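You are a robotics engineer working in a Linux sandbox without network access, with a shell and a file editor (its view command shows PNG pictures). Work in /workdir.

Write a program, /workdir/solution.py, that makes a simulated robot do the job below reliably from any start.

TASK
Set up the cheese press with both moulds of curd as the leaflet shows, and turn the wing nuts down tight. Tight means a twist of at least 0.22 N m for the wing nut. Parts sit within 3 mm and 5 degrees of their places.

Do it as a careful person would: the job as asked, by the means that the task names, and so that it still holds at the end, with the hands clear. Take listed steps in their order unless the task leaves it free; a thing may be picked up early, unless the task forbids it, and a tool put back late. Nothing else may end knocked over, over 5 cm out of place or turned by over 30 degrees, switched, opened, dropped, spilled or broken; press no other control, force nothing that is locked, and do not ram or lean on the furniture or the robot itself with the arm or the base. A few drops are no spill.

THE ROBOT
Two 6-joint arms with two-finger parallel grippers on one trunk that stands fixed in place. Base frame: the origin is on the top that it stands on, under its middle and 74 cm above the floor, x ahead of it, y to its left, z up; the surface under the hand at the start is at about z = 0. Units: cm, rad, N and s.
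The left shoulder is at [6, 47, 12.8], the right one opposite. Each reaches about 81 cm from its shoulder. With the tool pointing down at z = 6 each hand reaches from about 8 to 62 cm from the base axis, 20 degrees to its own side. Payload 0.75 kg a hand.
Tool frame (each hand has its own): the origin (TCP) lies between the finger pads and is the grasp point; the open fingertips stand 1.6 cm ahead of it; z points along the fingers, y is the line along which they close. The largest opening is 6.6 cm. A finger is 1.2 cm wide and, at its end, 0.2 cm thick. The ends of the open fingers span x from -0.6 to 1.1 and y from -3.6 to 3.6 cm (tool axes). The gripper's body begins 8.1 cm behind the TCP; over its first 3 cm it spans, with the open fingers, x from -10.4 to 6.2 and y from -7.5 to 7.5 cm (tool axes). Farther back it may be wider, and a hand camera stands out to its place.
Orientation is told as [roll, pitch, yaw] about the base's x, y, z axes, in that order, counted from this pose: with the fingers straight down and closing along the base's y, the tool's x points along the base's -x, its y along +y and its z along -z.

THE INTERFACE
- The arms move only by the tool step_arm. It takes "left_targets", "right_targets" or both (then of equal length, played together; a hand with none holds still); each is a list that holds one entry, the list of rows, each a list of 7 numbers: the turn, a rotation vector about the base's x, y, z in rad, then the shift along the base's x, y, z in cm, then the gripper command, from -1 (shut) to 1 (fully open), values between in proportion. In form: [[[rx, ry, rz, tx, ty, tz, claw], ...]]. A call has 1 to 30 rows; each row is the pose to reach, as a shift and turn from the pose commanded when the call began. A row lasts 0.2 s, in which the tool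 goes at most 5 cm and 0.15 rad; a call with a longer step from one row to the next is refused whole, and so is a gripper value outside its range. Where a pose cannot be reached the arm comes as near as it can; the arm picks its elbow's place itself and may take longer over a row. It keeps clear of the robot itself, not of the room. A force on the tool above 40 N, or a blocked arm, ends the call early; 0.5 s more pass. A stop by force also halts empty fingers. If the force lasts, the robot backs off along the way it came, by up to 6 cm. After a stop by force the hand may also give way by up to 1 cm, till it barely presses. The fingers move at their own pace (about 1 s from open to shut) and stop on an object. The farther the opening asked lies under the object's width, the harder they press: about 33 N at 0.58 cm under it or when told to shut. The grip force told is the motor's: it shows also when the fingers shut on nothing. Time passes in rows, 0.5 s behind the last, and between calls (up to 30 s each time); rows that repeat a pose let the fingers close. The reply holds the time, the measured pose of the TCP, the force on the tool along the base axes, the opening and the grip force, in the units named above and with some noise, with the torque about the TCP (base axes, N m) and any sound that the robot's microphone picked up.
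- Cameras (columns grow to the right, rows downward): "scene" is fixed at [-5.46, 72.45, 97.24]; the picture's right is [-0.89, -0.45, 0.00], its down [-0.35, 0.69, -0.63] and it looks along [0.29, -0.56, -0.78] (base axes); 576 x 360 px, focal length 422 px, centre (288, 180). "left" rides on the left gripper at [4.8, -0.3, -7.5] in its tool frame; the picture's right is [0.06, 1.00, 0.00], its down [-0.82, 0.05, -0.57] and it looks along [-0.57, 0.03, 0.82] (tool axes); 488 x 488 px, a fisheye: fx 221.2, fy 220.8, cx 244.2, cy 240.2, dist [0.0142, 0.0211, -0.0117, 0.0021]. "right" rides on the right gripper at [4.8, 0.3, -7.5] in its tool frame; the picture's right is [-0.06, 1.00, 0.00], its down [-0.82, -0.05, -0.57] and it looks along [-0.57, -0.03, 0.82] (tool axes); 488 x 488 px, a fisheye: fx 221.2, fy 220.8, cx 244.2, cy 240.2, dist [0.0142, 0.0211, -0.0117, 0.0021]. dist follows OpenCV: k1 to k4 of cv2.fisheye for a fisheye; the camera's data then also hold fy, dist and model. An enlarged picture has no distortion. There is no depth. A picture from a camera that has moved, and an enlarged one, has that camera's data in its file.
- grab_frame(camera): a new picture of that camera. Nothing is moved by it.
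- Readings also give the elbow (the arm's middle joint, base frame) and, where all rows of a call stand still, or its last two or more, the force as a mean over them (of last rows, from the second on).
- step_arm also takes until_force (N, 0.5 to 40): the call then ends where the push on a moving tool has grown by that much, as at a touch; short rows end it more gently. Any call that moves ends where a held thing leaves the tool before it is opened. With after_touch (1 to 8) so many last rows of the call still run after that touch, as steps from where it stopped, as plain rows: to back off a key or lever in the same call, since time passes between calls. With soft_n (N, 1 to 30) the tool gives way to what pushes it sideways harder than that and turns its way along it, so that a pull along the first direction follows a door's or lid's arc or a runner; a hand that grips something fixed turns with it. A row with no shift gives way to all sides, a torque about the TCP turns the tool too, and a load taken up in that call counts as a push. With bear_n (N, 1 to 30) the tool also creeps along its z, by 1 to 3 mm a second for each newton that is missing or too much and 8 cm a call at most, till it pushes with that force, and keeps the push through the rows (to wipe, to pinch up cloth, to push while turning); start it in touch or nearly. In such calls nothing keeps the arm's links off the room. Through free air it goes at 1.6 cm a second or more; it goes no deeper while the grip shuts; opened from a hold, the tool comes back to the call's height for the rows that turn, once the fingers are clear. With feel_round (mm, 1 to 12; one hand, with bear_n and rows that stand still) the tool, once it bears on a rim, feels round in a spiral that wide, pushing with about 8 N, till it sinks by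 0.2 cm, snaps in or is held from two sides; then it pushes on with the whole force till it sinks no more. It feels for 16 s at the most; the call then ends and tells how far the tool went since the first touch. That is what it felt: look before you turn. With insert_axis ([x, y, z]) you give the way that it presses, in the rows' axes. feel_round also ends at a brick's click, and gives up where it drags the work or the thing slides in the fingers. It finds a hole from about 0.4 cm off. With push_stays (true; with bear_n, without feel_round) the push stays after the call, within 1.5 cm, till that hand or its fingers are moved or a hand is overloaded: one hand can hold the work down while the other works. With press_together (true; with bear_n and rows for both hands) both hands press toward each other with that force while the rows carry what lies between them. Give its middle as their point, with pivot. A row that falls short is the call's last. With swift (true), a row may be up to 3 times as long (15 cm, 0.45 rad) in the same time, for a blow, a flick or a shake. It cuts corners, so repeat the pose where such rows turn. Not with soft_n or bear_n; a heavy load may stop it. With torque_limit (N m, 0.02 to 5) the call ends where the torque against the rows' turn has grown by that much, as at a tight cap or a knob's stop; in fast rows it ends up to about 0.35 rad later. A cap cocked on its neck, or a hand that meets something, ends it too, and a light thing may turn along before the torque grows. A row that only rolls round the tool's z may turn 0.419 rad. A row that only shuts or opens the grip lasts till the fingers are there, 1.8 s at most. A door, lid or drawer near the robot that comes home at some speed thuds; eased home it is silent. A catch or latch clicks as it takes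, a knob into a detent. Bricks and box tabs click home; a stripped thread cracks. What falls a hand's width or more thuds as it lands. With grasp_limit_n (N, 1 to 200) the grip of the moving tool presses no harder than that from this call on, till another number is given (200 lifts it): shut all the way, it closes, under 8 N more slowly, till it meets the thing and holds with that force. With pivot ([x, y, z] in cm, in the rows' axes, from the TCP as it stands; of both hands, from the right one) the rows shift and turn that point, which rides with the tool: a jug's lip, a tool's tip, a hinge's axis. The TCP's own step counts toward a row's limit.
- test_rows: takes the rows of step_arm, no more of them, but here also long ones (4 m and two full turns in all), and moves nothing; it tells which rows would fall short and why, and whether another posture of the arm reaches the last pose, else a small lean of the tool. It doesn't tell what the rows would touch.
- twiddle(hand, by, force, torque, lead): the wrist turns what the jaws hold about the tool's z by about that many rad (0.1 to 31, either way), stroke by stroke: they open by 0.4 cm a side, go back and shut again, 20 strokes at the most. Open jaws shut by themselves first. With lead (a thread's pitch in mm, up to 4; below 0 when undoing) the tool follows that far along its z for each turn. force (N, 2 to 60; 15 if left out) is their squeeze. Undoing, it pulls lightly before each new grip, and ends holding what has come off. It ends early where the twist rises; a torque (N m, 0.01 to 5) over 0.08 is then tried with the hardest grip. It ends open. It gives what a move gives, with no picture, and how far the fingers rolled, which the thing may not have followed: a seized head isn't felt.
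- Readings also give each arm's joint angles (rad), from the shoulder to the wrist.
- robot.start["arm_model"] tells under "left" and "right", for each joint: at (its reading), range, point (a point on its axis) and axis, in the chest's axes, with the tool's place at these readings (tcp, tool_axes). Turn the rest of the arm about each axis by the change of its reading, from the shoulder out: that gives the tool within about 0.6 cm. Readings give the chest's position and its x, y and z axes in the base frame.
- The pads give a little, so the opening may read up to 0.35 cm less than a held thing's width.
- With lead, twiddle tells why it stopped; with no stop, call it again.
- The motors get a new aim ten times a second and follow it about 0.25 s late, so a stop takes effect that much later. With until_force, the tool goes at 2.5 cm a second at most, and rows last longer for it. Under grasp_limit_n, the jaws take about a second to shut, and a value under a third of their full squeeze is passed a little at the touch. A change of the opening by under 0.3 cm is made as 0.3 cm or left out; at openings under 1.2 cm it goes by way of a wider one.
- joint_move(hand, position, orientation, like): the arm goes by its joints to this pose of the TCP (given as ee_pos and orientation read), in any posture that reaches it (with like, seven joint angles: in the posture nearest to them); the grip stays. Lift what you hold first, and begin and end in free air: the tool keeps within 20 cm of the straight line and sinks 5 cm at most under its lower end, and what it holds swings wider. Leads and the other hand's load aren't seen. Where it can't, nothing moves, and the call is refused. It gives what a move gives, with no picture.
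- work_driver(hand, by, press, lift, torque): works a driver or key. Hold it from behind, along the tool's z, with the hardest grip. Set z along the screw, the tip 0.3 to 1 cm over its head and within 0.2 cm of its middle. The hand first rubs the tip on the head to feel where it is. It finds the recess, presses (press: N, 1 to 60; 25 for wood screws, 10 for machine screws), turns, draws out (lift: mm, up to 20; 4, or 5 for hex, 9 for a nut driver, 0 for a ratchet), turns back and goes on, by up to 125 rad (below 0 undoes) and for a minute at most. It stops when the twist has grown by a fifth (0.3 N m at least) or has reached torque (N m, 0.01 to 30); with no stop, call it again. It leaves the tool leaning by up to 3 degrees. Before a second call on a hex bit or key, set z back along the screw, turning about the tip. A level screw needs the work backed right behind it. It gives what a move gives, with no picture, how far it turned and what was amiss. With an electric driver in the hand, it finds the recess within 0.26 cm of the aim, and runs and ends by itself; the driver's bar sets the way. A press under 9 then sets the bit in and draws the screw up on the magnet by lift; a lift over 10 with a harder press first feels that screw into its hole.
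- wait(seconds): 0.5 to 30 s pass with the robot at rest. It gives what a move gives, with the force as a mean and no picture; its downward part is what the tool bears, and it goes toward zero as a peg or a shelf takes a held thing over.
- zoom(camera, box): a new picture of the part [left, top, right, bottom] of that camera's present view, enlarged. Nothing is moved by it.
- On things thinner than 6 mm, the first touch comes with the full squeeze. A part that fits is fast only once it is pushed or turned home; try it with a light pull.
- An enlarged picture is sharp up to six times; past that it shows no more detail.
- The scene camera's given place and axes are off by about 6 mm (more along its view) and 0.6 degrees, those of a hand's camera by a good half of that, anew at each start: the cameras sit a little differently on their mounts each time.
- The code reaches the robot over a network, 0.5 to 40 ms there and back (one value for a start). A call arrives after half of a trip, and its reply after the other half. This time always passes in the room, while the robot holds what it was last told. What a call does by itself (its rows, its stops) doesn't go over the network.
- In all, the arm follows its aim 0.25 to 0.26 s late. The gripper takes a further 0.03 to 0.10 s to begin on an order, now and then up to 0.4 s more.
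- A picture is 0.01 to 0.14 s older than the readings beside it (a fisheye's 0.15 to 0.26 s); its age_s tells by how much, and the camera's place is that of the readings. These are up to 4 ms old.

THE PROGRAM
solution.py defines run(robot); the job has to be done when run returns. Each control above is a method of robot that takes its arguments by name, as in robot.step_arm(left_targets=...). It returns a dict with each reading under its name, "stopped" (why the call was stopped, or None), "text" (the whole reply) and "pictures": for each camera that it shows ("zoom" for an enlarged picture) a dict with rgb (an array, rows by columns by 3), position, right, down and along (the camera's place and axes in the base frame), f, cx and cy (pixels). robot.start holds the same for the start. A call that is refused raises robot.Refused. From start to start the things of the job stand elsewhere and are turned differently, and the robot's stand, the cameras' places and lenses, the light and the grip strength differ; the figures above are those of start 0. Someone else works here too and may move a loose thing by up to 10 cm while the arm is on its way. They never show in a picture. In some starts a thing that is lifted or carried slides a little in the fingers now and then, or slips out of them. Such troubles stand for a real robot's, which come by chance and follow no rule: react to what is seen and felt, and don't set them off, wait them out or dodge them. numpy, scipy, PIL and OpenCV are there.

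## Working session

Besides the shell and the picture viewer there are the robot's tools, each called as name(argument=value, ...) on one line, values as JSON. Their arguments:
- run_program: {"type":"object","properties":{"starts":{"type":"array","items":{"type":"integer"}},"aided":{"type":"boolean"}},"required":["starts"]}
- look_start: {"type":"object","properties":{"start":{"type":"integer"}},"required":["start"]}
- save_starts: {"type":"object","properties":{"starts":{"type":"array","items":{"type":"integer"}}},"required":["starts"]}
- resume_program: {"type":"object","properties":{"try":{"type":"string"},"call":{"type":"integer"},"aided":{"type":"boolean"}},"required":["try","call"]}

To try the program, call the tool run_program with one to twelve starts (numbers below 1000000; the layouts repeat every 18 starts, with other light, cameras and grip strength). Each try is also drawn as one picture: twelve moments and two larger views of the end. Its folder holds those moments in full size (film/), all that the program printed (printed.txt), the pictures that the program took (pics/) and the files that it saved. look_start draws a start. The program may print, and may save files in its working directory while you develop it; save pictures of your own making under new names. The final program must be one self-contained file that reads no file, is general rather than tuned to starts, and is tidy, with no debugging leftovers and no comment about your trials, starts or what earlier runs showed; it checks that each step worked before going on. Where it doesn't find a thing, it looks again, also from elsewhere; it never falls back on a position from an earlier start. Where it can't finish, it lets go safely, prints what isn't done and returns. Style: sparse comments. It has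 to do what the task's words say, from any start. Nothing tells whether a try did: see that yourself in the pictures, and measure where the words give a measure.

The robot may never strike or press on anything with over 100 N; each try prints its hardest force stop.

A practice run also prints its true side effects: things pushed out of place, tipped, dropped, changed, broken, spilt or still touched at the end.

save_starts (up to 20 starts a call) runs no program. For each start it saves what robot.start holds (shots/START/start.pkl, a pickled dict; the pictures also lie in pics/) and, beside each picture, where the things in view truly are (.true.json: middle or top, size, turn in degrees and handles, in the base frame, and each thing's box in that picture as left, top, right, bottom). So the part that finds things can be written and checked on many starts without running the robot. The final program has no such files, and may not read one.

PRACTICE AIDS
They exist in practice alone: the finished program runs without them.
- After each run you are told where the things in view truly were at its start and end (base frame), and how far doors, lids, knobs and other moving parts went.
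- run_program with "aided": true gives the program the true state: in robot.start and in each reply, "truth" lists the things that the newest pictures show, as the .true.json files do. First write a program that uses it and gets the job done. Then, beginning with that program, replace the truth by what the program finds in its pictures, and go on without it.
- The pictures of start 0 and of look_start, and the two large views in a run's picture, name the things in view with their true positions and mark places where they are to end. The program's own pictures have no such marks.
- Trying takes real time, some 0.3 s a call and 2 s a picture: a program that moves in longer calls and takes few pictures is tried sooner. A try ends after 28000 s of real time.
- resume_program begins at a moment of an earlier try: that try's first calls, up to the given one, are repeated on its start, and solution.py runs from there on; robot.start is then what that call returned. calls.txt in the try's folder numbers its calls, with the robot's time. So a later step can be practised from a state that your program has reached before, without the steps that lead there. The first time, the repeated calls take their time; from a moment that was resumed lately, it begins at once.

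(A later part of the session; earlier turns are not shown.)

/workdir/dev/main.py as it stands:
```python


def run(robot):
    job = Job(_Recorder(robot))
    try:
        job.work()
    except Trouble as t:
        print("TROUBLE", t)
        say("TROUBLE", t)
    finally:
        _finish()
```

```bash
cd /workdir && ls -la . src dev && cat build.sh && wc -l src/*.py && cat src/a_base.py src/b_shapes.py
```

```text
.:
total 152
drwxr-xr-x  9 agent agent   4096 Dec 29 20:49 .
drwxr-xr-x 22 root  root    4096 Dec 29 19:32 ..
-rwxr-xr-x  1 agent agent    154 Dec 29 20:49 build.sh
drwxr-xr-x  2 agent agent   4096 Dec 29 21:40 dev
-rw-r--r--  1 agent agent    749 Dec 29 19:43 mont.py
-rw-r--r--  1 agent agent    760 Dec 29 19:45 ortho.py
drwxr-xr-x  2 agent agent   4096 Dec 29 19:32 pics
-rw-r--r--  1 agent agent    690 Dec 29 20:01 plot.py
drwxr-xr-x 38 agent agent   4096 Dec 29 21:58 runs
drwxr-xr-x 20 agent agent   4096 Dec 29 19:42 shots
-rw-r--r--  1 agent agent 100982 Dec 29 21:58 solution.py
drwxr-xr-x  2 agent agent   4096 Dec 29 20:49 src
drwxr-xr-x  3 agent agent   4096 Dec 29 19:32 start0
drwxr-xr-x  3 agent agent   4096 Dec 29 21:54 tmp

dev:
total 208
drwxr-xr-x 2 agent agent  4096 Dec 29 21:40 .
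drwxr-xr-x 9 agent agent  4096 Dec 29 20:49 ..
-rw-r--r-- 1 agent agent   251 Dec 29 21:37 blob.py
-rw-r--r-- 1 agent agent  4446 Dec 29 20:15 c1.py
-rw-r--r-- 1 agent agent  2834 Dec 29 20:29 c2.py
-rw-r--r-- 1 agent agent  1245 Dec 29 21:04 c3.py
-rw-r--r-- 1 agent agent  1032 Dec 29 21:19 c4.py
-rw-r--r-- 1 agent agent  2772 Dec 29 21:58 c5.py
-rw-r--r-- 1 agent agent  2776 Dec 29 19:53 cal1.py
-rw-r--r-- 1 agent agent  2060 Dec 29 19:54 cal2.py
-rw-r--r-- 1 agent agent   448 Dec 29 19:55 cal3.py
-rw-r--r-- 1 agent agent  2093 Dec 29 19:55 cal4.py
-rw-r--r-- 1 agent agent  1747 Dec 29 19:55 cal5.py
-rw-r--r-- 1 agent agent  3479 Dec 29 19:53 core0.py
-rw-r--r-- 1 agent agent  3439 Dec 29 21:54 debug.py
-rw-r--r-- 1 agent agent   305 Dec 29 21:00 ed.py
-rw-r--r-- 1 agent agent   314 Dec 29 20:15 fake.py
-rw-r--r-- 1 agent agent  1824 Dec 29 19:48 geo1.py
-rw-r--r-- 1 agent agent   188 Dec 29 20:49 main.py
-rw-r--r-- 1 agent agent  3067 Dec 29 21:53 off.py
-rw-r--r-- 1 agent agent 25773 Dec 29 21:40 state.py
-rw-r--r-- 1 agent agent  3500 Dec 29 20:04 t1.py
-rw-r--r-- 1 agent agent  1454 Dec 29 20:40 t10.py
-rw-r--r-- 1 agent agent   813 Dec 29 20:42 t11.py
-rw-r--r-- 1 agent agent   618 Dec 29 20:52 t12.py
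-rw-r--r-- 1 agent agent   814 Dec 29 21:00 t13.py
-rw-r--r-- 1 agent agent   912 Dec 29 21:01 t14.py
-rw-r--r-- 1 agent agent   426 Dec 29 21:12 t15.py
-rw-r--r-- 1 agent agent  2408 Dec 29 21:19 t16.py
-rw-r--r-- 1 agent agent   516 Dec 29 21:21 t17.py
-rw-r--r-- 1 agent agent  2275 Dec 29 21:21 t18.py
-rw-r--r-- 1 agent agent   920 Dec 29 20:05 t2.py
-rw-r--r-- 1 agent agent  2482 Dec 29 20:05 t3.py
-rw-r--r-- 1 agent agent   615 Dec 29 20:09 t4.py
-rw-r--r-- 1 agent agent  1835 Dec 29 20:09 t5.py
-rw-r--r-- 1 agent agent  5024 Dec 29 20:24 t6.py
-rw-r--r-- 1 agent agent   628 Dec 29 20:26 t7.py
-rw-r--r-- 1 agent agent   399 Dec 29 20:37 t8.py
-rw-r--r-- 1 agent agent   731 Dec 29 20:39 t9.py
-rw-r--r-- 1 agent agent  1241 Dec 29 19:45 x1.py
-rw-r--r-- 1 agent agent  1442 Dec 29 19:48 x2.py
-rw-r--r-- 1 agent agent  2292 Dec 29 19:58 x3.py
-rw-r--r-- 1 agent agent   935 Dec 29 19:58 x_kin.py
-rw-r--r-- 1 agent agent  2253 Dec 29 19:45 x_lib.py

src:
total 92
drwxr-xr-x 2 agent agent  4096 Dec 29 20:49 .
drwxr-xr-x 9 agent agent  4096 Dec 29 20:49 ..
-rw-r--r-- 1 agent agent  4370 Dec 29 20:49 a_base.py
-rw-r--r-- 1 agent agent  8898 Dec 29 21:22 b_shapes.py
-rw-r--r-- 1 agent agent  6799 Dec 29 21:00 c_vision.py
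-rw-r--r-- 1 agent agent 12109 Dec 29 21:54 d_arm.py
-rw-r--r-- 1 agent agent  7652 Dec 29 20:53 e_find.py
-rw-r--r-- 1 agent agent  5901 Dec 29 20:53 f_plan.py
-rw-r--r-- 1 agent agent  9030 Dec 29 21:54 g_bench.py
-rw-r--r-- 1 agent agent 14239 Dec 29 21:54 h_job.py
#!/bin/bash
cd /workdir && cat src/*.py dev/debug.py ${1:-dev/main.py} > solution.py && python -c "exec(open('solution.py').read())" && wc -l solution.py
  136 src/a_base.py
  196 src/b_shapes.py
  135 src/c_vision.py
  242 src/d_arm.py
  152 src/e_find.py
  116 src/f_plan.py
  168 src/g_bench.py
  261 src/h_job.py
 1406 total
"""Assemble the cheese press with two arms, guided by the hand cameras."""
import collections
import functools
import itertools

import cv2
import numpy as np
from scipy.spatial import ConvexHull
from scipy.spatial.transform import Rotation

inv, norm, rad = np.linalg.inv, np.linalg.norm, np.radians
UP = np.array([0.0, 0.0, 1.0])


class Trouble(Exception):
    """A step did not work; it may be tried again."""


# ---------------------------------------------------------------- poses

def turn(v):
    return Rotation.from_rotvec(v).as_matrix()


def frame(p=(0, 0, 0), v=(0, 0, 0)):
    T = np.eye(4)
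    T[:3, :3], T[:3, 3] = turn(v), p
    return T


def flat(x, y, z=0.0, yaw=0.0):
    return frame((x, y, z), (0, 0, yaw))


def apply(T, P):
    return np.asarray(P) @ T[:3, :3].T + T[:3, 3]


def nudged(T, d):
    """T turned about its own origin by d[:3] and shifted by d[3:], in base axes."""
    N = T.copy()
    N[:3, :3] = turn(d[:3]) @ T[:3, :3]
    N[:3, 3] += d[3:]
    return N


def shifted(T, d):
    return nudged(T, np.r_[0, 0, 0, d])


def gap(A, B):
    """The nudge that takes B to A."""
    return np.r_[Rotation.from_matrix(A[:3, :3] @ B[:3, :3].T).as_rotvec(), A[:3, 3] - B[:3, 3]]


def yaw_of(T):
    return np.arctan2(T[1, 0], T[0, 0])


def tilt_of(T):
    return np.arccos(np.clip(T[2, 2], -1, 1))


def wrap(a, period=2 * np.pi):
    return (a + period / 2) % period - period / 2


def hand_pose(p, yaw, lean=0.0):
    """Fingers down, turned by yaw and leaning about their closing line, away from the camera."""
    return frame(p, (0, 0, yaw)) @ frame(v=(0, np.pi - lean, 0))


def jacobian(f, n, h=1e-5):
    f0 = f(np.zeros(n))
    return f0, np.stack([(f(h * e) - f0) / h for e in np.eye(n)], -1)


class Chain:
    """Kinematics of one arm."""
    JOINTS = [0, 1, 3, 4, 5, 6]

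    def __init__(self, model, chest):
        self.chest = frame(chest)
        self.at, self.range, self.points, axes = (
            np.array(model[k], float)[self.JOINTS] for k in ("at", "range", "point", "axis"))
        self.axes = axes / norm(axes, axis=1, keepdims=True)
        self.tool = frame(model["tcp"], Rotation.from_matrix(np.array(model["tool_axes"]).T).as_rotvec())
        self.shoulder = apply(self.chest, self.points[1])

    def links(self, q):
        """The tool's pose, and each joint's axis and a point on it."""
        T, axes, points = self.chest, [], []
        for R, w, p in zip(turn(self.axes * (q - self.at)[:, None]), self.axes, self.points):
            axes.append(T[:3, :3] @ w)
            points.append(apply(T, p))
            step = np.eye(4)
            step[:3, :3], step[:3, 3] = R, p - R @ p
            T = T @ step
        return T @ self.tool, np.array(axes), np.array(points)

    def pose(self, q):
        return self.links(q)[0]

    def motion(self, q):
        T, axes, points = self.links(q)
        return T, np.r_[axes.T, np.cross(axes, T[:3, 3] - points).T]

    def refine(self, T, q):
        for _ in range(14):
            A, J = self.motion(q)
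            d = gap(T, A)
            if norm(d) < 1e-4:
                return q
            step = np.linalg.lstsq(J, d, rcond=1e-5)[0]
            q = q + step * min(1, 0.5 / np.abs(step).max())
        return None

    def solve(self, T):
        """Joint angles for T with the elbow up and the wrist unflipped, or None."""
        wrist = apply(T, apply(inv(self.tool), self.points[4])) - self.shoulder
        upper, fore = (norm(self.points[b] - self.points[a]) for a, b in ((1, 2), (2, 4)))
        span = norm(wrist)
        if span > 0.995 * (upper + fore):
            return None
        bend = np.arccos(np.clip((span ** 2 - upper ** 2 - fore ** 2) / (2 * upper * fore), -1, 1))
        bearing = np.arctan2(wrist[1], wrist[0])
        raised = np.arctan2(norm(wrist[:2]), wrist[2]) - bend / 2
        roll = wrap(np.arctan2(-T[0, 1], T[1, 1]) - bearing)
        q = np.array([bearing * np.sign(self.axes[0, 2]), raised, bend, 0, np.pi - raised - bend, 0])
        q[4] -= np.arcsin(np.clip(T[:2, 2] @ wrist[:2] / norm(wrist[:2]), -1, 1))
        q[5] = roll * np.sign(self.axes[5] @ -self.tool[:3, 2])
        q = self.refine(T, q)
        return q if q is not None and q[2] > 0 else None

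    def within(self, q, margin=0.06):
        return bool(np.all(q > self.range[:, 0] + margin) and np.all(q < self.range[:, 1] - margin))


# ---------------------------------------------------------------- shapes

class Solid:
    """A convex body."""

    def __init__(self, corners):
        self.corners = np.array(corners, float)
        self.planes = np.unique(ConvexHull(self.corners).equations.round(5), axis=0)
        self.middle = (self.corners.min(0) + self.corners.max(0)) / 2
        self.radius = norm(self.corners - self.middle, axis=1).max()

    def outside(self, P):
        """About how far each point lies outside."""
        return (P @ self.planes[:, :3].T + self.planes[:, 3]).max(-1)

    def maybe_hides(self, eye, P):
        rays = P - eye
        return norm(np.cross(rays, self.middle - eye), axis=1) < (self.radius + 0.5) * norm(rays, axis=1)

    def hides(self, eye, P, grow):
        a = self.planes[:, :3] @ eye + self.planes[:, 3] - grow
        b = P @ self.planes[:, :3].T + self.planes[:, 3] - grow
        t = a / np.where(np.abs(a - b) < 1e-9, 1e-9, a - b)
        enter = np.where(b < a, t, 0).max(1).clip(0)
        leave = np.where(b < a, 1, t).min(1).clip(None, 1)
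        return enter < leave

    def shell(self, pitch):
        """Points spread over the surface."""
        low, high = self.corners.min(0), self.corners.max(0)
        P = grid(*(np.linspace(a, b, int((b - a) / pitch) + 2) for a, b in zip(low, high)))
        for _ in range(3):
            out = P @ self.planes[:, :3].T + self.planes[:, 3]
            P = P - out.max(1).clip(0)[:, None] * self.planes[out.argmax(1), :3]
        return P[self.outside(P) > -0.3]


def grid(*ranges):
    return np.stack(np.meshgrid(*ranges, indexing="ij"), -1).reshape(-1, len(ranges)).astype(float)


def block(x, y, z):
    """A box; a single number stands for a span to both sides."""
    return Solid(grid(*((-s, s) if np.isscalar(s) else s for s in (x, y, z))))


def drum(r, z0, z1, at=(0, 0), top=None):
    a = np.arange(20) * np.pi / 10
    return Solid([(at[0] + s * np.cos(t), at[1] + s * np.sin(t), z) for t in a for s, z in ((r, z0), (top or r, z1))])


def line(a, b, n):
    """Points on an edge. Each has its direction, whether hue alone tells it, and the side from which it shows."""
    a, b = np.array(a, float), np.array(b, float)
    t = (np.arange(n)[:, None] + 0.75) / (n + 0.5)
    return np.c_[a + t * (b - a), np.tile((b - a) / norm(b - a), (n, 1)), np.zeros((n, 2))]


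def circle(r, z, n, at=(0, 0)):
    a = (np.arange(n) + 0.5) * 2 * np.pi / n
    return np.c_[at[0] + r * np.cos(a), at[1] + r * np.sin(a), np.full(n, z), -np.sin(a), np.cos(a), np.zeros((n, 3))]


def oblong(x, y, z, nx, ny, corner=0.2):
    return np.vstack([line((s * (corner - x), -s * y, z), (s * (x - corner), -s * y, z), nx) for s in (1, -1)]
                     + [line((s * x, s * (corner - y), z), (s * x, s * (y - corner), z), ny) for s in (1, -1)])


def by_hue(loop):
    return loop + np.eye(8)[6]


def from_outside(loop):
    return loop + np.eye(8)[7]


def from_inside(loop):
    return loop - np.eye(8)[7]


class Shape:
    """What is known of a thing: its edges, solid bulk and round sides, and points that show its colour."""

    def __init__(self, name, edges, solids, sides=(), skin=None, colour=None, period=None, height=0):
        self.name, self.edges, self.solids, self.sides = name, np.vstack(edges), solids, sides
        self.skin = None if skin is None else skin[:, :3]
        self.colour, self.period = colour, period
        self.shell = np.vstack([s.shell(max(0.6, s.radius / 14)) for s in solids] or [self.edges[:, :3]])
        self.radius, self.height = norm(self.shell[:, :2], axis=1).max(), max(height, self.shell[:, 2].max())
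        self.middle = UP * self.height / 2

    def outline(self, eye):
        """The edge points that can be seen from eye, in the thing's own frame."""
        E = self.edges
        parts = [E[E[:, 7] * np.sum(np.cross(E[:, 3:6], UP) * (eye - E[:, :3]), 1) >= 0]]
        for at, r, z0, z1, n in self.sides:
            d = eye[:2] - at
            if norm(d) > r * 1.2:
                for a in np.arctan2(d[1], d[0]) + np.arccos(r / norm(d)) * np.array([1, -1]):
                    x, y = at[0] + r * np.cos(a), at[1] + r * np.sin(a)
                    parts.append(line((x, y, z0), (x, y, z1), n))
        E = np.vstack(parts)
        for solid in self.solids:
            E = E[~solid.hides(eye, E[:, :3], -0.025)]
        return E


AXIS = (0.0, 0.0)
RODS, RINGS = ((10.8, 0.0), (-10.8, 0.0)), ((3.9, 0.0), (-3.9, 0.0))
BASE_TOP, SHOULDER, ROD_TIP = 2.38, 14.3, 16.12

PRESS = Shape(
    "press",
    [oblong(13, 7, BASE_TOP, 32, 18), oblong(13, 7, 0, 16, 8), oblong(8.68, 5.18, BASE_TOP, 16, 9)]
    + [circle(0.3, ROD_TIP, 12, at) for at in RODS] + [circle(0.4, ROD_TIP - 0.23, 8, at) for at in RODS],
    [block(13, 7, (0, BASE_TOP))] + [drum(0.59, BASE_TOP, SHOULDER, at) for at in RODS]
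    + [drum(0.39, SHOULDER, ROD_TIP - 0.23, at) for at in RODS]
    + [drum(0.39, ROD_TIP - 0.23, ROD_TIP, at, 0.3) for at in RODS],
    [(at, 0.6, 4.5, SHOULDER - 0.3, 14) for at in RODS] + [(at, 0.4, SHOULDER + 0.4, ROD_TIP - 0.3, 4) for at in RODS],
    oblong(12, 6, BASE_TOP, 12, 6), "wood", np.pi)

PAN = Shape(
    "whey pan",
    [by_hue(oblong(8.43, 4.93, 0.25, 30, 24, 0.8)), by_hue(from_inside(oblong(8.5, 5, 2.1, 36, 28, 0.8)))]
    + [loop for at in RINGS for loop in (
        circle(3.085, 0.8, 24, at), circle(3.32, 0.8, 36, at), from_outside(circle(3.35, 0.3, 30, at)),
        from_inside(circle(2.98, 0.3, 36, at)), from_outside(circle(2.99, 0.7, 36, at)))],
    [block(8.48, (s * 4.72, s * 4.98), (0.3, 2.1)) for s in (1, -1)]
    + [block((s * 8.22, s * 8.48), 4.98, (0.3, 2.1)) for s in (1, -1)] + [block(8.42, 4.92, (0, 0.28))],
    (), np.vstack([oblong(8.15, 4.65, 1.5, 8, 5), oblong(8.55, 5.05, 1.5, 8, 5)]), "blue", np.pi, height=2.4)

MOULD = Shape(
    "mould", [circle(2.89, 5.13, 40), circle(2.6, 5.13, 28), circle(2.9, 0.08, 32)], [drum(2.88, 0.05, 5.13)],
    [(AXIS, 2.9, 0.5, 4.7, 8)], circle(0.9, 5.13, 10), "curd")

FOLLOWER = Shape(
    "follower", [circle(2.5, 1.12, 40), circle(1.39, 3.87, 28), circle(2.5, 0.03, 32)],
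    [drum(2.5, 0, 1.12), drum(1.39, 1.12, 3.87)], [(AXIS, 1.39, 1.5, 3.6, 6)],
    np.vstack([circle(0.8, 3.87, 8), circle(2, 1.12, 12)]), "wood")

BAR = Shape(
    "bar", [oblong(12.98, 1.79, 1.96, 36, 7), oblong(12.98, 1.79, 0.05, 20, 4)] + [circle(0.68, 1.94, 12, at) for at in RODS],
    [block(12.98, 1.79, (0, 1.96))], (), oblong(9, 0.9, 1.96, 10, 1), "wood", np.pi)

SPRING = Shape(
    "spring", [circle(1.07, 2.66, 28), circle(0.685, 2.66, 16), circle(1.07, 0.3, 20)], [drum(1.07, 0.3, 2.66)],
    [(AXIS, 1.07, 0.5, 2.45, 8)], np.vstack([circle(0.87, 2.66, 8), circle(1.08, 1.5, 16)]), "red")

COLLAR = Shape(
    "collar", [circle(1.275, 0.97, 32), circle(0.46, 0.97, 14), circle(1.275, 0.02, 24)], [drum(1.275, 0, 0.97)],
    [(AXIS, 1.275, 0, 0.97, 2)], np.vstack([circle(0.87, 0.97, 8), circle(1.28, 0.5, 16)]), "brass")

WING = ((0.79, 1.24), (1.17, 2.45), (1.9, 2.45), (2.16, 2.12), (2.16, 0.9), (0.92, 0.27))
NUT = Shape(
    "wing nut",
    [circle(0.92, 1.24, 22), circle(0.425, 1.24, 16), circle(0.92, 0.03, 14)]
    + [line((s * a[0], y, a[1]), (s * b[0], y, b[1]), n) for s in (1, -1) for y in (0.215, -0.215)
       for a, b, n in zip(WING, WING[1:], (3, 3, 1, 2, 2))],
    [drum(0.92, 0, 1.24)] + [Solid([(s * x, y, z) for x, z in WING for y in (0.215, -0.215)]) for s in (1, -1)],
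    [(AXIS, 0.92, 0, 1.24, 2)], circle(0.68, 1.24, 10), "grey", np.pi)


def on_card(u, v):
    return u, -9.65 + v * 0.451, v * 0.892


CARD = Shape(
    "leaflet",
    [line(on_card(-21, v), on_card(21, v), n) for v, n in ((0, 30), (14, 12), (29.7, 30))]
    + [line(on_card(s * u, 0.8), on_card(s * u, v), n) for s in (1, -1)
       for u, v, n in ((4.05, 26.6, 7), (12.15, 26.6, 7), (21, 29.7, 24))],
    [Solid([(x, y, z) for x in (21, -21) for y, z in ((-9.65, 0), (3.75, 26.5), (9.65, 0))])])

FINGERTIP = 1.66
RAIL = block((-2.3, 2.7), 7.5, (-10.6, -8))
HAND = [RAIL, Solid([(x, s * y, z) for x, y in ((2.7, 7.5), (4.6, 4)) for s in (1, -1) for z in (-10.6, -8.8)]),
        block((2.7, 6.2), 1.6, (-10, -7.7)), block((-10.5, -2.3), 2.6, (-14.6, -9.6)), drum(4.5, -24, -10.6)]


@functools.lru_cache(64)
def fingers(width):
    """The two fingers in the tool's frame."""
    sections = ((FINGERTIP, -0.25, 0.85, 0.2), (-1, -0.8, 1.45, 1.25), (-5, -2, 2.5, 3.0), (-8, -2, 2.5, 3.4))
    return [Solid([(x, side * (width / 2 + y), z) for z, *xs, thick in sections for x in xs for y in (0, thick)])
            for side in (1, -1)]


def finger_outline(width):
    y, edges = width / 2, []
    for s in (1, -1):
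        edges += [line((0.82, s * y, FINGERTIP), (-0.2, s * y, FINGERTIP), 10),
                  line((-0.2, s * y, FINGERTIP), (-0.78, s * y, -2), 16),
                  line((0.82, s * (y + 0.07), FINGERTIP), (1.37, s * (y + 1.19), -1), 12)]
    return Shape("fingers", edges, [])
```

```bash
cd /workdir && cat src/c_vision.py src/d_arm.py
```

```text
# ---------------------------------------------------------------- vision

class Picture:
    def __init__(self, data):
        self.rgb = cv2.GaussianBlur(data["rgb"].astype(np.float32), (0, 0), 0.6)
        self.focal = np.array([data["f"], data.get("fy", data["f"])])
        self.centre = np.array([data["cx"], data["cy"]])
        self.dist = data.get("dist")
        axes = np.column_stack([data["right"], data["down"], data["along"]])
        self.told = frame(data["position"], Rotation.from_matrix(axes).as_rotvec())
        self.pose = self.told
        self.blockers = []
        self.tensors = {}

    def pixel(self, P):
        """Where points in the camera's own frame show."""
        if self.dist is None:
            return P[..., :2] / np.maximum(P[..., 2:], 1e-3) * self.focal + self.centre
        r = norm(P[..., :2], axis=-1, keepdims=True) + 1e-9
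        t = np.arctan2(r, P[..., 2:])
        return P[..., :2] / r * t * np.polyval([*self.dist[::-1], 1], t * t) * self.focal + self.centre

    def project(self, P):
        return self.pixel(apply(inv(self.pose), P))

    def shows(self, uv, margin=4):
        ok = np.all((uv > margin) & (uv < np.array(self.rgb.shape[1::-1]) - margin), -1)
        if self.dist is not None:
            ok &= norm(uv - self.centre, axis=-1) < 1.08 * self.focal[0]
        return ok

    def clear(self, P, others=(), margin=0.08):
        """Which points are in view, with no finger or other thing before them."""
        ok = self.shows(self.project(P))
        for pose, solids in itertools.chain(self.blockers, others):
            back = inv(pose)
            eye, local = apply(back, self.pose[:3, 3]), apply(back, P)
            for solid in solids:
                near = np.flatnonzero(ok & solid.maybe_hides(eye, local))
                L = local[near]
                ok[near] = ~solid.hides(eye, L, margin) | (solid.outside(L) < margin) & ~solid.hides(eye, L, -0.025)
        return ok

    def outline(self, shape, pose, others=()):
        E = shape.outline(apply(inv(pose), self.pose[:3, 3]))
        return E[self.clear(apply(pose, E[:, :3]), others)]

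    def normals(self, E, pose):
        """The pixel of each edge point and the edge's normal there."""
        uv = self.project(apply(pose, E[:, :3]))
        t = self.project(apply(pose, E[:, :3] + 0.01 * E[:, 3:6])) - uv
        return uv, t[:, ::-1] * (-1, 1) / (norm(t, axis=1, keepdims=True) + 1e-12)

    def scale(self, point):
        """Pixels for one cm at that point."""
        P = apply(inv(self.pose), point)
        return self.focal[0] / (norm(P) if self.dist is not None else max(P[2], 1.0))

    @staticmethod
    def sample(image, uv):
        uv = (uv - 0.5).astype(np.float32)
        return cv2.remap(image, uv[..., 0], uv[..., 1], cv2.INTER_LINEAR, borderMode=cv2.BORDER_REPLICATE)

    def find_edges(self, uv, n, reach, hue):
        """The likeliest edge along each normal: its offset in pixels and a weight."""
        s = np.arange(-np.ceil(reach) - 1, np.ceil(reach) + 1.1, 0.5)
        path, along = uv[:, None] + s[None, :, None] * n[:, None], (n[:, ::-1] * (1, -1))[:, None]
        colours = sum(self.sample(self.rgb, path + k * along) for k in (-1.2, 0, 1.2)) / 3
        colours[hue] = 150 * (colours[hue] + 30) / (colours[hue].mean(2, keepdims=True) + 30)
        slope = norm(colours[:, 2:] - colours[:, :-2], axis=2)
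        a, b, c, s = slope[:, :-2], slope[:, 1:-1], slope[:, 2:], s[2:-2]
        strength = b / (colours[:, 2:-2].mean(2) + 60)
        merit = np.where((b >= a) & (b > c), strength / (strength + 0.06) * np.exp(-0.7 * (s / reach) ** 2), 0)
        i, j = np.arange(len(uv)), merit.argmax(1)
        offset = s[j] + 0.25 * (a - c)[i, j] / np.minimum((a - 2 * b + c)[i, j], -1e-6)
        return offset, np.where(merit[i, j] > 0, np.clip((strength[i, j] - 0.015) / 0.05, 0, 1), 0)

    def tensor(self, blur):
        """The local direction of edges, whatever their contrast."""
        blur = float(np.clip(2 ** (np.round(2 * np.log2(blur)) / 2), 0.7, 8))
        if blur not in self.tensors:
            image = np.log(cv2.GaussianBlur(self.rgb, (0, 0), 0.5 * blur) + 40)
            gx, gy = (cv2.Sobel(image, cv2.CV_32F, *d, scale=max(1, blur / 2) / 8) for d in ((1, 0), (0, 1)))
            xx, yy, xy = (cv2.GaussianBlur(p.sum(2), (0, 0), 0.6 * blur) for p in (gx * gx, gy * gy, gx * gy))
            self.tensors[blur] = np.dstack([xx - yy, 2 * xy]) / (xx + yy + 8e-4)[..., None]
        return self.tensors[blur]

    def match(self, shape, pose, nudges, blur, others=()):
        """How well the picture's edges run along the shape's, for each nudge of its pose."""
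        E = self.outline(shape, pose, others)
        if len(E) < 8:
            return np.full(len(nudges), -1.0)
        E = E[::len(E) // 100 + 1]
        R, back = turn(nudges[:, :3]) @ pose[:3, :3], inv(self.pose)
        P, Q = (apply(back, np.einsum("kij,nj->kni", R, L) + (pose[:3, 3] + nudges[:, 3:])[:, None])
                for L in (E[:, :3], E[:, :3] + 0.01 * E[:, 3:6]))
        uv = self.pixel(P)
        t = self.pixel(Q) - uv
        t /= norm(t, axis=2, keepdims=True) + 1e-12
        S = self.sample(self.tensor(blur), uv)
        return ((S[..., 0] * (t[..., 1] ** 2 - t[..., 0] ** 2) - S[..., 1] * 2 * t[..., 0] * t[..., 1])
                * self.shows(uv)).mean(1)


WIDE, NEAR = (14, 12, 10, 8, 6, 4, 3, 2.5, 2, 1.5, 1.5), (6, 4, 3, 2.5, 2, 1.5, 1.5)


def fit(picture, shape, pose, spread, reaches=NEAR, others=()):
    """Fit a pose to the picture's edges. spread is the covariance of the nudge that is allowed.

    Gives the pose, its covariance, the share of the visible outline that was found, and that outline's size.
    """
    start, prior, cov, share, E = pose, inv(spread), spread, 0.0, []
    grain = max(1.0, (picture.focal[0] / 221) ** 0.5)
    for reach in np.array(reaches) * grain:
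        E = picture.outline(shape, pose, others)
        if len(E) < 8:
            return pose, spread, 0.0, len(E)
        uv, n = picture.normals(E, pose)
        offset, weight = picture.find_edges(uv, n, reach, E[:, 6] > 0)
        _, J = jacobian(lambda d: (picture.project(apply(nudged(pose, d), E[:, :3])) * n).sum(1), 6)
        d, drift = np.zeros(6), gap(pose, start)
        for width in (0.6, 0.4, 0.3, 0.25):
            w = weight / (1 + ((J @ d - offset) / (width * reach)) ** 2) ** 1.5 / (0.45 * reach) ** 2
            cov = inv(J.T @ (J * w[:, None]) + prior)
            d = cov @ (J.T @ (w * offset) - prior @ drift)
        pose = nudged(pose, d)
        share = np.mean((np.abs(J @ d - offset) < 0.7 * grain) & (weight > 0.1))
    return pose, cov, share, len(E)


def spread_of(angles, lengths):
    return np.diag(np.r_[rad(np.broadcast_to(angles, 3)), np.broadcast_to(lengths, 3)] ** 2)


# ---------------------------------------------------------------- arms

SHOULDER_JOINT = np.eye(6)[1]


class Arm:
    """One arm, in true coordinates: the readings corrected by the errors that calibration finds."""
    # Joint zeros, tilt and shift of the arm's base, turn and shift of the camera on its mount.
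    ERRORS = np.r_[rad([2, 1.5, 1.5, 3.5, 2.5, 2]), rad([0.6] * 2), [0.6] * 3, rad([0.4] * 3), [0.35] * 3]
    JERK = np.array([1.6, 0, 3.2, 1.8, 2.1, 1.6]) * 1e-3

    def __init__(self, rig, side):
        self.rig, self.side, self.sign = rig, side, 1 if side == "left" else -1
        self.chain = Chain(rig.reply["arm_model"][side], rig.reply["chest position"])
        self.errors = np.zeros(len(self.ERRORS))
        self.slack, self.strain, self.claw = np.zeros(6), np.zeros(6), 1.0
        self.load, self.hold, self.stopped = None, None, None
        self.read()
        self.aimed = self.q
        self.eye = inv(self.chain.pose(self.q)) @ Picture(rig.reply["pictures"][side]).told

    def read(self):
        told = {key[len(self.side) + 1:]: v for key, v in self.rig.reply.items() if key.startswith(self.side + "_")}
        tool = frame(told["ee_pos"], Rotation.from_euler("xyz", told["orientation"]).as_rotvec()) @ frame(v=(0, np.pi, 0))
        angles = np.array(told["joint angles"])[Chain.JOINTS]
        pose, J = self.chain.motion(angles)
        weights = 1 / np.r_[[0.001] * 3, [0.007] * 3]
        J, miss = J * weights[:, None], gap(tool, pose) * weights
        self.q = angles + np.linalg.solve(J.T @ J + np.eye(6) / 0.0008 ** 2, J.T @ miss)
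        self.width, self.force, self.torque = told["grip_width"], np.array(told["wrist_force"]), np.array(told["torque"])

    def footing(self, errors):
        return frame(self.chain.shoulder + errors[8:11], (*errors[6:8], 0)) @ frame(-self.chain.shoulder)

    def tool(self, q, errors=None):
        errors = self.errors if errors is None else errors
        return self.footing(errors) @ self.chain.pose(q + errors[:6])

    def camera(self, q, errors=None):
        errors = self.errors if errors is None else errors
        return self.tool(q, errors) @ self.eye @ frame(errors[14:], errors[11:14])

    @property
    def pose(self):
        return self.tool(self.q)

    @property
    def play(self):
        """How far friction lets each joint trail its aim."""
        return np.array([4.5, 4 + 0.17 * norm(self.pose[:2, 3] - self.chain.shoulder[:2]), 8, 2, 2.6, 4.5]) * 1e-3

    def solve(self, T, near=None, margin=0.06):
        """The readings at which the tool truly has pose T, or None."""
        T = inv(self.footing(self.errors)) @ T
        q = self.chain.solve(T) if near is None else self.chain.refine(T, near + self.errors[:6])
        if q is None:
            return None
        q = q - self.errors[:6]
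        return q if self.chain.within(q, margin) and min(q[2], q[2] + self.errors[2]) > 0.2 + 2 * margin else None

    def call(self, name, turned=0.0, **options):
        """Work one of the robot's controls; turned is the change of the joints' aims. False if it was stopped."""
        try:
            before, self.rig.reply = self.q, getattr(self.rig.robot, name)(**options)
        except self.rig.robot.Refused as refusal:
            raise Trouble(f"the robot refused a move: {refusal}") from None
        for arm in self.rig.arms:
            arm.read()
        self.stopped, self.aimed = self.rig.reply["stopped"], self.aimed + turned
        behind = self.slack + turned - (self.q - before)
        self.slack = np.clip(behind, -self.play, self.play)
        self.strain = self.strain + behind - self.slack
        if self.stopped:
            self.aimed, self.slack, self.strain = self.q, self.play * (0, 1, 1, 0, 0, 0), np.zeros(6)
        return not self.stopped

    def wake(self):
        """Command the pose that is read, so that the joints' aims are known."""
        self.aimed, self.slack = self.q, self.play * (0, 1, 1, 0, 0, 0)
        self.call("joint_move", hand=self.side, **{name: list(self.rig.reply[f"{self.side}_{key}"]) for name, key in (
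            ("position", "ee_pos"), ("orientation", "orientation"), ("like", "joint angles"))})

    def aim(self, turns, **options):
        """Send the joints' aims through these changes, a row each."""
        base = self.chain.pose(self.aimed)
        rows = [[*map(float, gap(self.chain.pose(self.aimed + d), base)), self.claw] for d in turns]
        return self.call("step_arm", turns[-1], **{self.side + "_targets": [rows]}, **options)

    def follow(self, path, speed=3.6, **options):
        """Go through the joint angles of path, leading each joint by its friction. False if stopped."""
        knots = np.vstack([self.q, path])
        poses = [self.chain.pose(q) for q in knots]
        steps = np.array([gap(b, a) for a, b in zip(poses, poses[1:])])
        length = np.r_[0, np.cumsum(np.maximum(norm(steps[:, 3:], axis=1) / speed, norm(steps[:, :3], axis=1) / 0.105) + 1e-6)]
        n = int(np.ceil(length[-1]))
        marks = np.linspace(0, 1, n + 1) if n < 4 else np.cumsum(np.r_[0, 0.5, np.ones(n - 1), 0.5]) / n
        qs = np.column_stack([np.interp(marks * length[-1], length, column) for column in knots.T])
        for first in range(1, len(qs), 28):
            lead, turns = self.slack, []
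            for before, q in zip(qs[first - 1:], qs[first:first + 28]):
                lead = np.clip(lead + 6 * (q - before), -self.play, self.play)
                turns.append(q + lead - self.q - self.slack)
            if not self.aim(turns + turns[-1:] * (first + 28 >= len(qs)), **options):
                return False
        return True

    def straight(self, goal, start=None):
        """Joint angles along the straight line to goal, or None."""
        q = self.q if start is None else start
        begin, path = self.tool(q), []
        way = gap(goal, begin)
        for t in np.linspace(0, 1, int(max(norm(way[3:]) / 1.5, norm(way[:3]) / 0.1)) + 2)[1:]:
            q = self.solve(nudged(begin, t * way), q, 0.01)
            if q is None:
                return None
            path.append(q)

    def move(self, goal, **options):
        path = self.straight(goal)
        if path is None:
            raise Trouble("a pose is out of reach")
        return self.follow(path, **options)

    def leverage(self, q):
        """How far the tool sinks for a turn of the shoulder."""
        return -self.chain.motion(q + self.errors[:6])[1][5, 1]

    def sink(self, depth):
        """Lower the tool by the shoulder alone, which keeps it from jerking sideways."""
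        return self.follow([self.q + SHOULDER_JOINT * depth / self.leverage(self.q)], speed=0.3)

    def poise(self, goal, height):
        """Go to where the shoulder alone has that far to lower the tool to goal."""
        q = self.solve(goal, self.q, 0.0)
        if q is None:
            raise Trouble("a pose is out of reach")
        self.move(self.tool(q - SHOULDER_JOINT * height / self.leverage(q)), speed=0.6)

    def settle(self, goal, within, point=(0, 0, 0), spin=0.02, tries=8):
        """Set the other joints so that the shoulder alone can lower a point of the tool to its place."""
        offset, scale = frame(point), np.r_[0.008, 0.008, spin, [within] * 3]
        for _ in range(tries):
            here = self.pose @ offset
            miss = gap(goal @ offset, here) / scale
            J = jacobian(lambda d: gap(self.tool(self.q + d) @ offset, here), 6)[1] / scale[:, None]
            options = []
            for used in itertools.product((0, 1), repeat=5):
                A = J * np.insert(used, 1, 1)
                step = np.linalg.solve(A.T @ A + np.eye(6) * 300, A.T @ miss)
                options.append((np.sum((miss - J @ step) ** 2) + np.sum((A * self.JERK) ** 2), step * (1 - SHOULDER_JOINT)))
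            step = min(options, key=lambda option: option[0])[1]
            say("  settle", options[0][0], miss * scale, step * 1e3)  #D
            if options[0][0] < 2 or not step.any():
                return
            self.follow([self.q + step])

    def height_over(self, goal):
        return self.pose[2, 3] - goal[2, 3]

    def relax(self):
        """Take back what the aims have run beyond an obstacle."""
        self.aim([-self.strain] * 2)
        self.strain = np.zeros(6)

    def grip(self, width, limit=None):
        self.claw = float(np.clip(width / 3.3 - 1, -1, 1))
        self.aim([np.zeros(6)] * 3, **({"grasp_limit_n": limit} if limit else {}))

    def look(self, at=None, span=None):
        """A picture of the hand's camera, or an enlarged one of span cm round a point."""
        if at is None:
            data = self.rig.robot.grab_frame(camera=self.side)["pictures"][self.side]
        else:
            lens = self.rig.lenses[self.side]
            lens.pose = self.camera(self.q)
            half, size = np.clip(span * lens.scale(at) / 2, 41, 115), np.array(lens.rgb.shape[1::-1])
            middle = np.clip(lens.project(at), half, size - half)
            box = [*map(float, middle - half), *map(float, middle + half)]
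            data = self.rig.robot.zoom(camera=self.side, box=box)["pictures"]["zoom"]
        picture = Picture(data)
        picture.arm, picture.width = self, self.width
        picture.q = self.chain.refine(picture.told @ inv(self.eye), self.q)
        if picture.q is None:
            picture.q = self.q
        return self.locate(picture)

    def locate(self, picture):
        picture.pose, picture.tool = self.camera(picture.q), self.tool(picture.q)
        picture.blockers = [(picture.tool, fingers(round(picture.width, 1)) + [RAIL])]
        return picture


class Rig:
    """The robot, and the fit of both arms' errors and the press's place to all that the cameras saw."""

    def __init__(self, robot):
        self.robot, self.reply = robot, robot.start
        self.lenses = {side: Picture(robot.start["pictures"][side]) for side in ("left", "right")}
        self.arms = [Arm(self, side) for side in self.lenses]
        self.spread = np.r_[Arm.ERRORS, Arm.ERRORS, 30, 30, 1]
        self.guess, self.state = np.zeros(len(self.spread)), np.zeros(len(self.spread))
        self.cov, self.sightings = np.diag(self.spread ** 2), []

    @property
    def press(self):
        return flat(*self.state[-3:-1], 0, self.state[-1])

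    def assume(self, pose):
        self.guess[-3:] = self.state[-3:] = pose[0, 3], pose[1, 3], yaw_of(pose)

    def share(self, arm):
        n = len(Arm.ERRORS)
        return np.r_[np.arange(n) + n * self.arms.index(arm), -3, -2, -1]

    def expect(self, arm, q, thing, x):
        """Where the press or the fingers should stand as the camera sees it."""
        pose = flat(*x[-3:-1], 0, x[-1]) if thing is PRESS else arm.tool(q, x[:-3])
        return inv(arm.camera(q, x[:-3])) @ pose

    def note(self, picture, thing, pose, cov):
        self.sightings.append(dict(arm=picture.arm, q=picture.q, thing=thing, camera=picture.pose, pose=pose, at=None,
                                   white=np.linalg.cholesky(inv(cov + spread_of(0.04, 0.02))).T))
        for _ in range(4):
            A, b = np.diag(self.spread ** -2.0), (self.guess - self.state) / self.spread ** 2
            for s in self.sightings:
                part = self.share(s["arm"])
                x = self.state[part]
                if s["at"] is None or np.abs((x - s["at"]) / self.spread[part]).max() > 0.25:
                    s["at"] = x
                    s["miss"], s["J"] = jacobian(lambda d: s["white"] @ gap(
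                        s["pose"], s["camera"] @ self.expect(s["arm"], s["q"], s["thing"], x + d)), len(x))
                miss = s["miss"] + s["J"] @ (x - s["at"])
                weight = 1 / (1 + miss @ miss / 40) if s is not self.sightings[-1] or _ else 1
                A[np.ix_(part, part)] += weight * s["J"].T @ s["J"]
                b[part] -= weight * s["J"].T @ miss
            self.cov = inv(A)
            self.state = self.state + self.cov @ b
        for arm in self.arms:
            arm.errors = self.state[self.share(arm)[:-3]]
```

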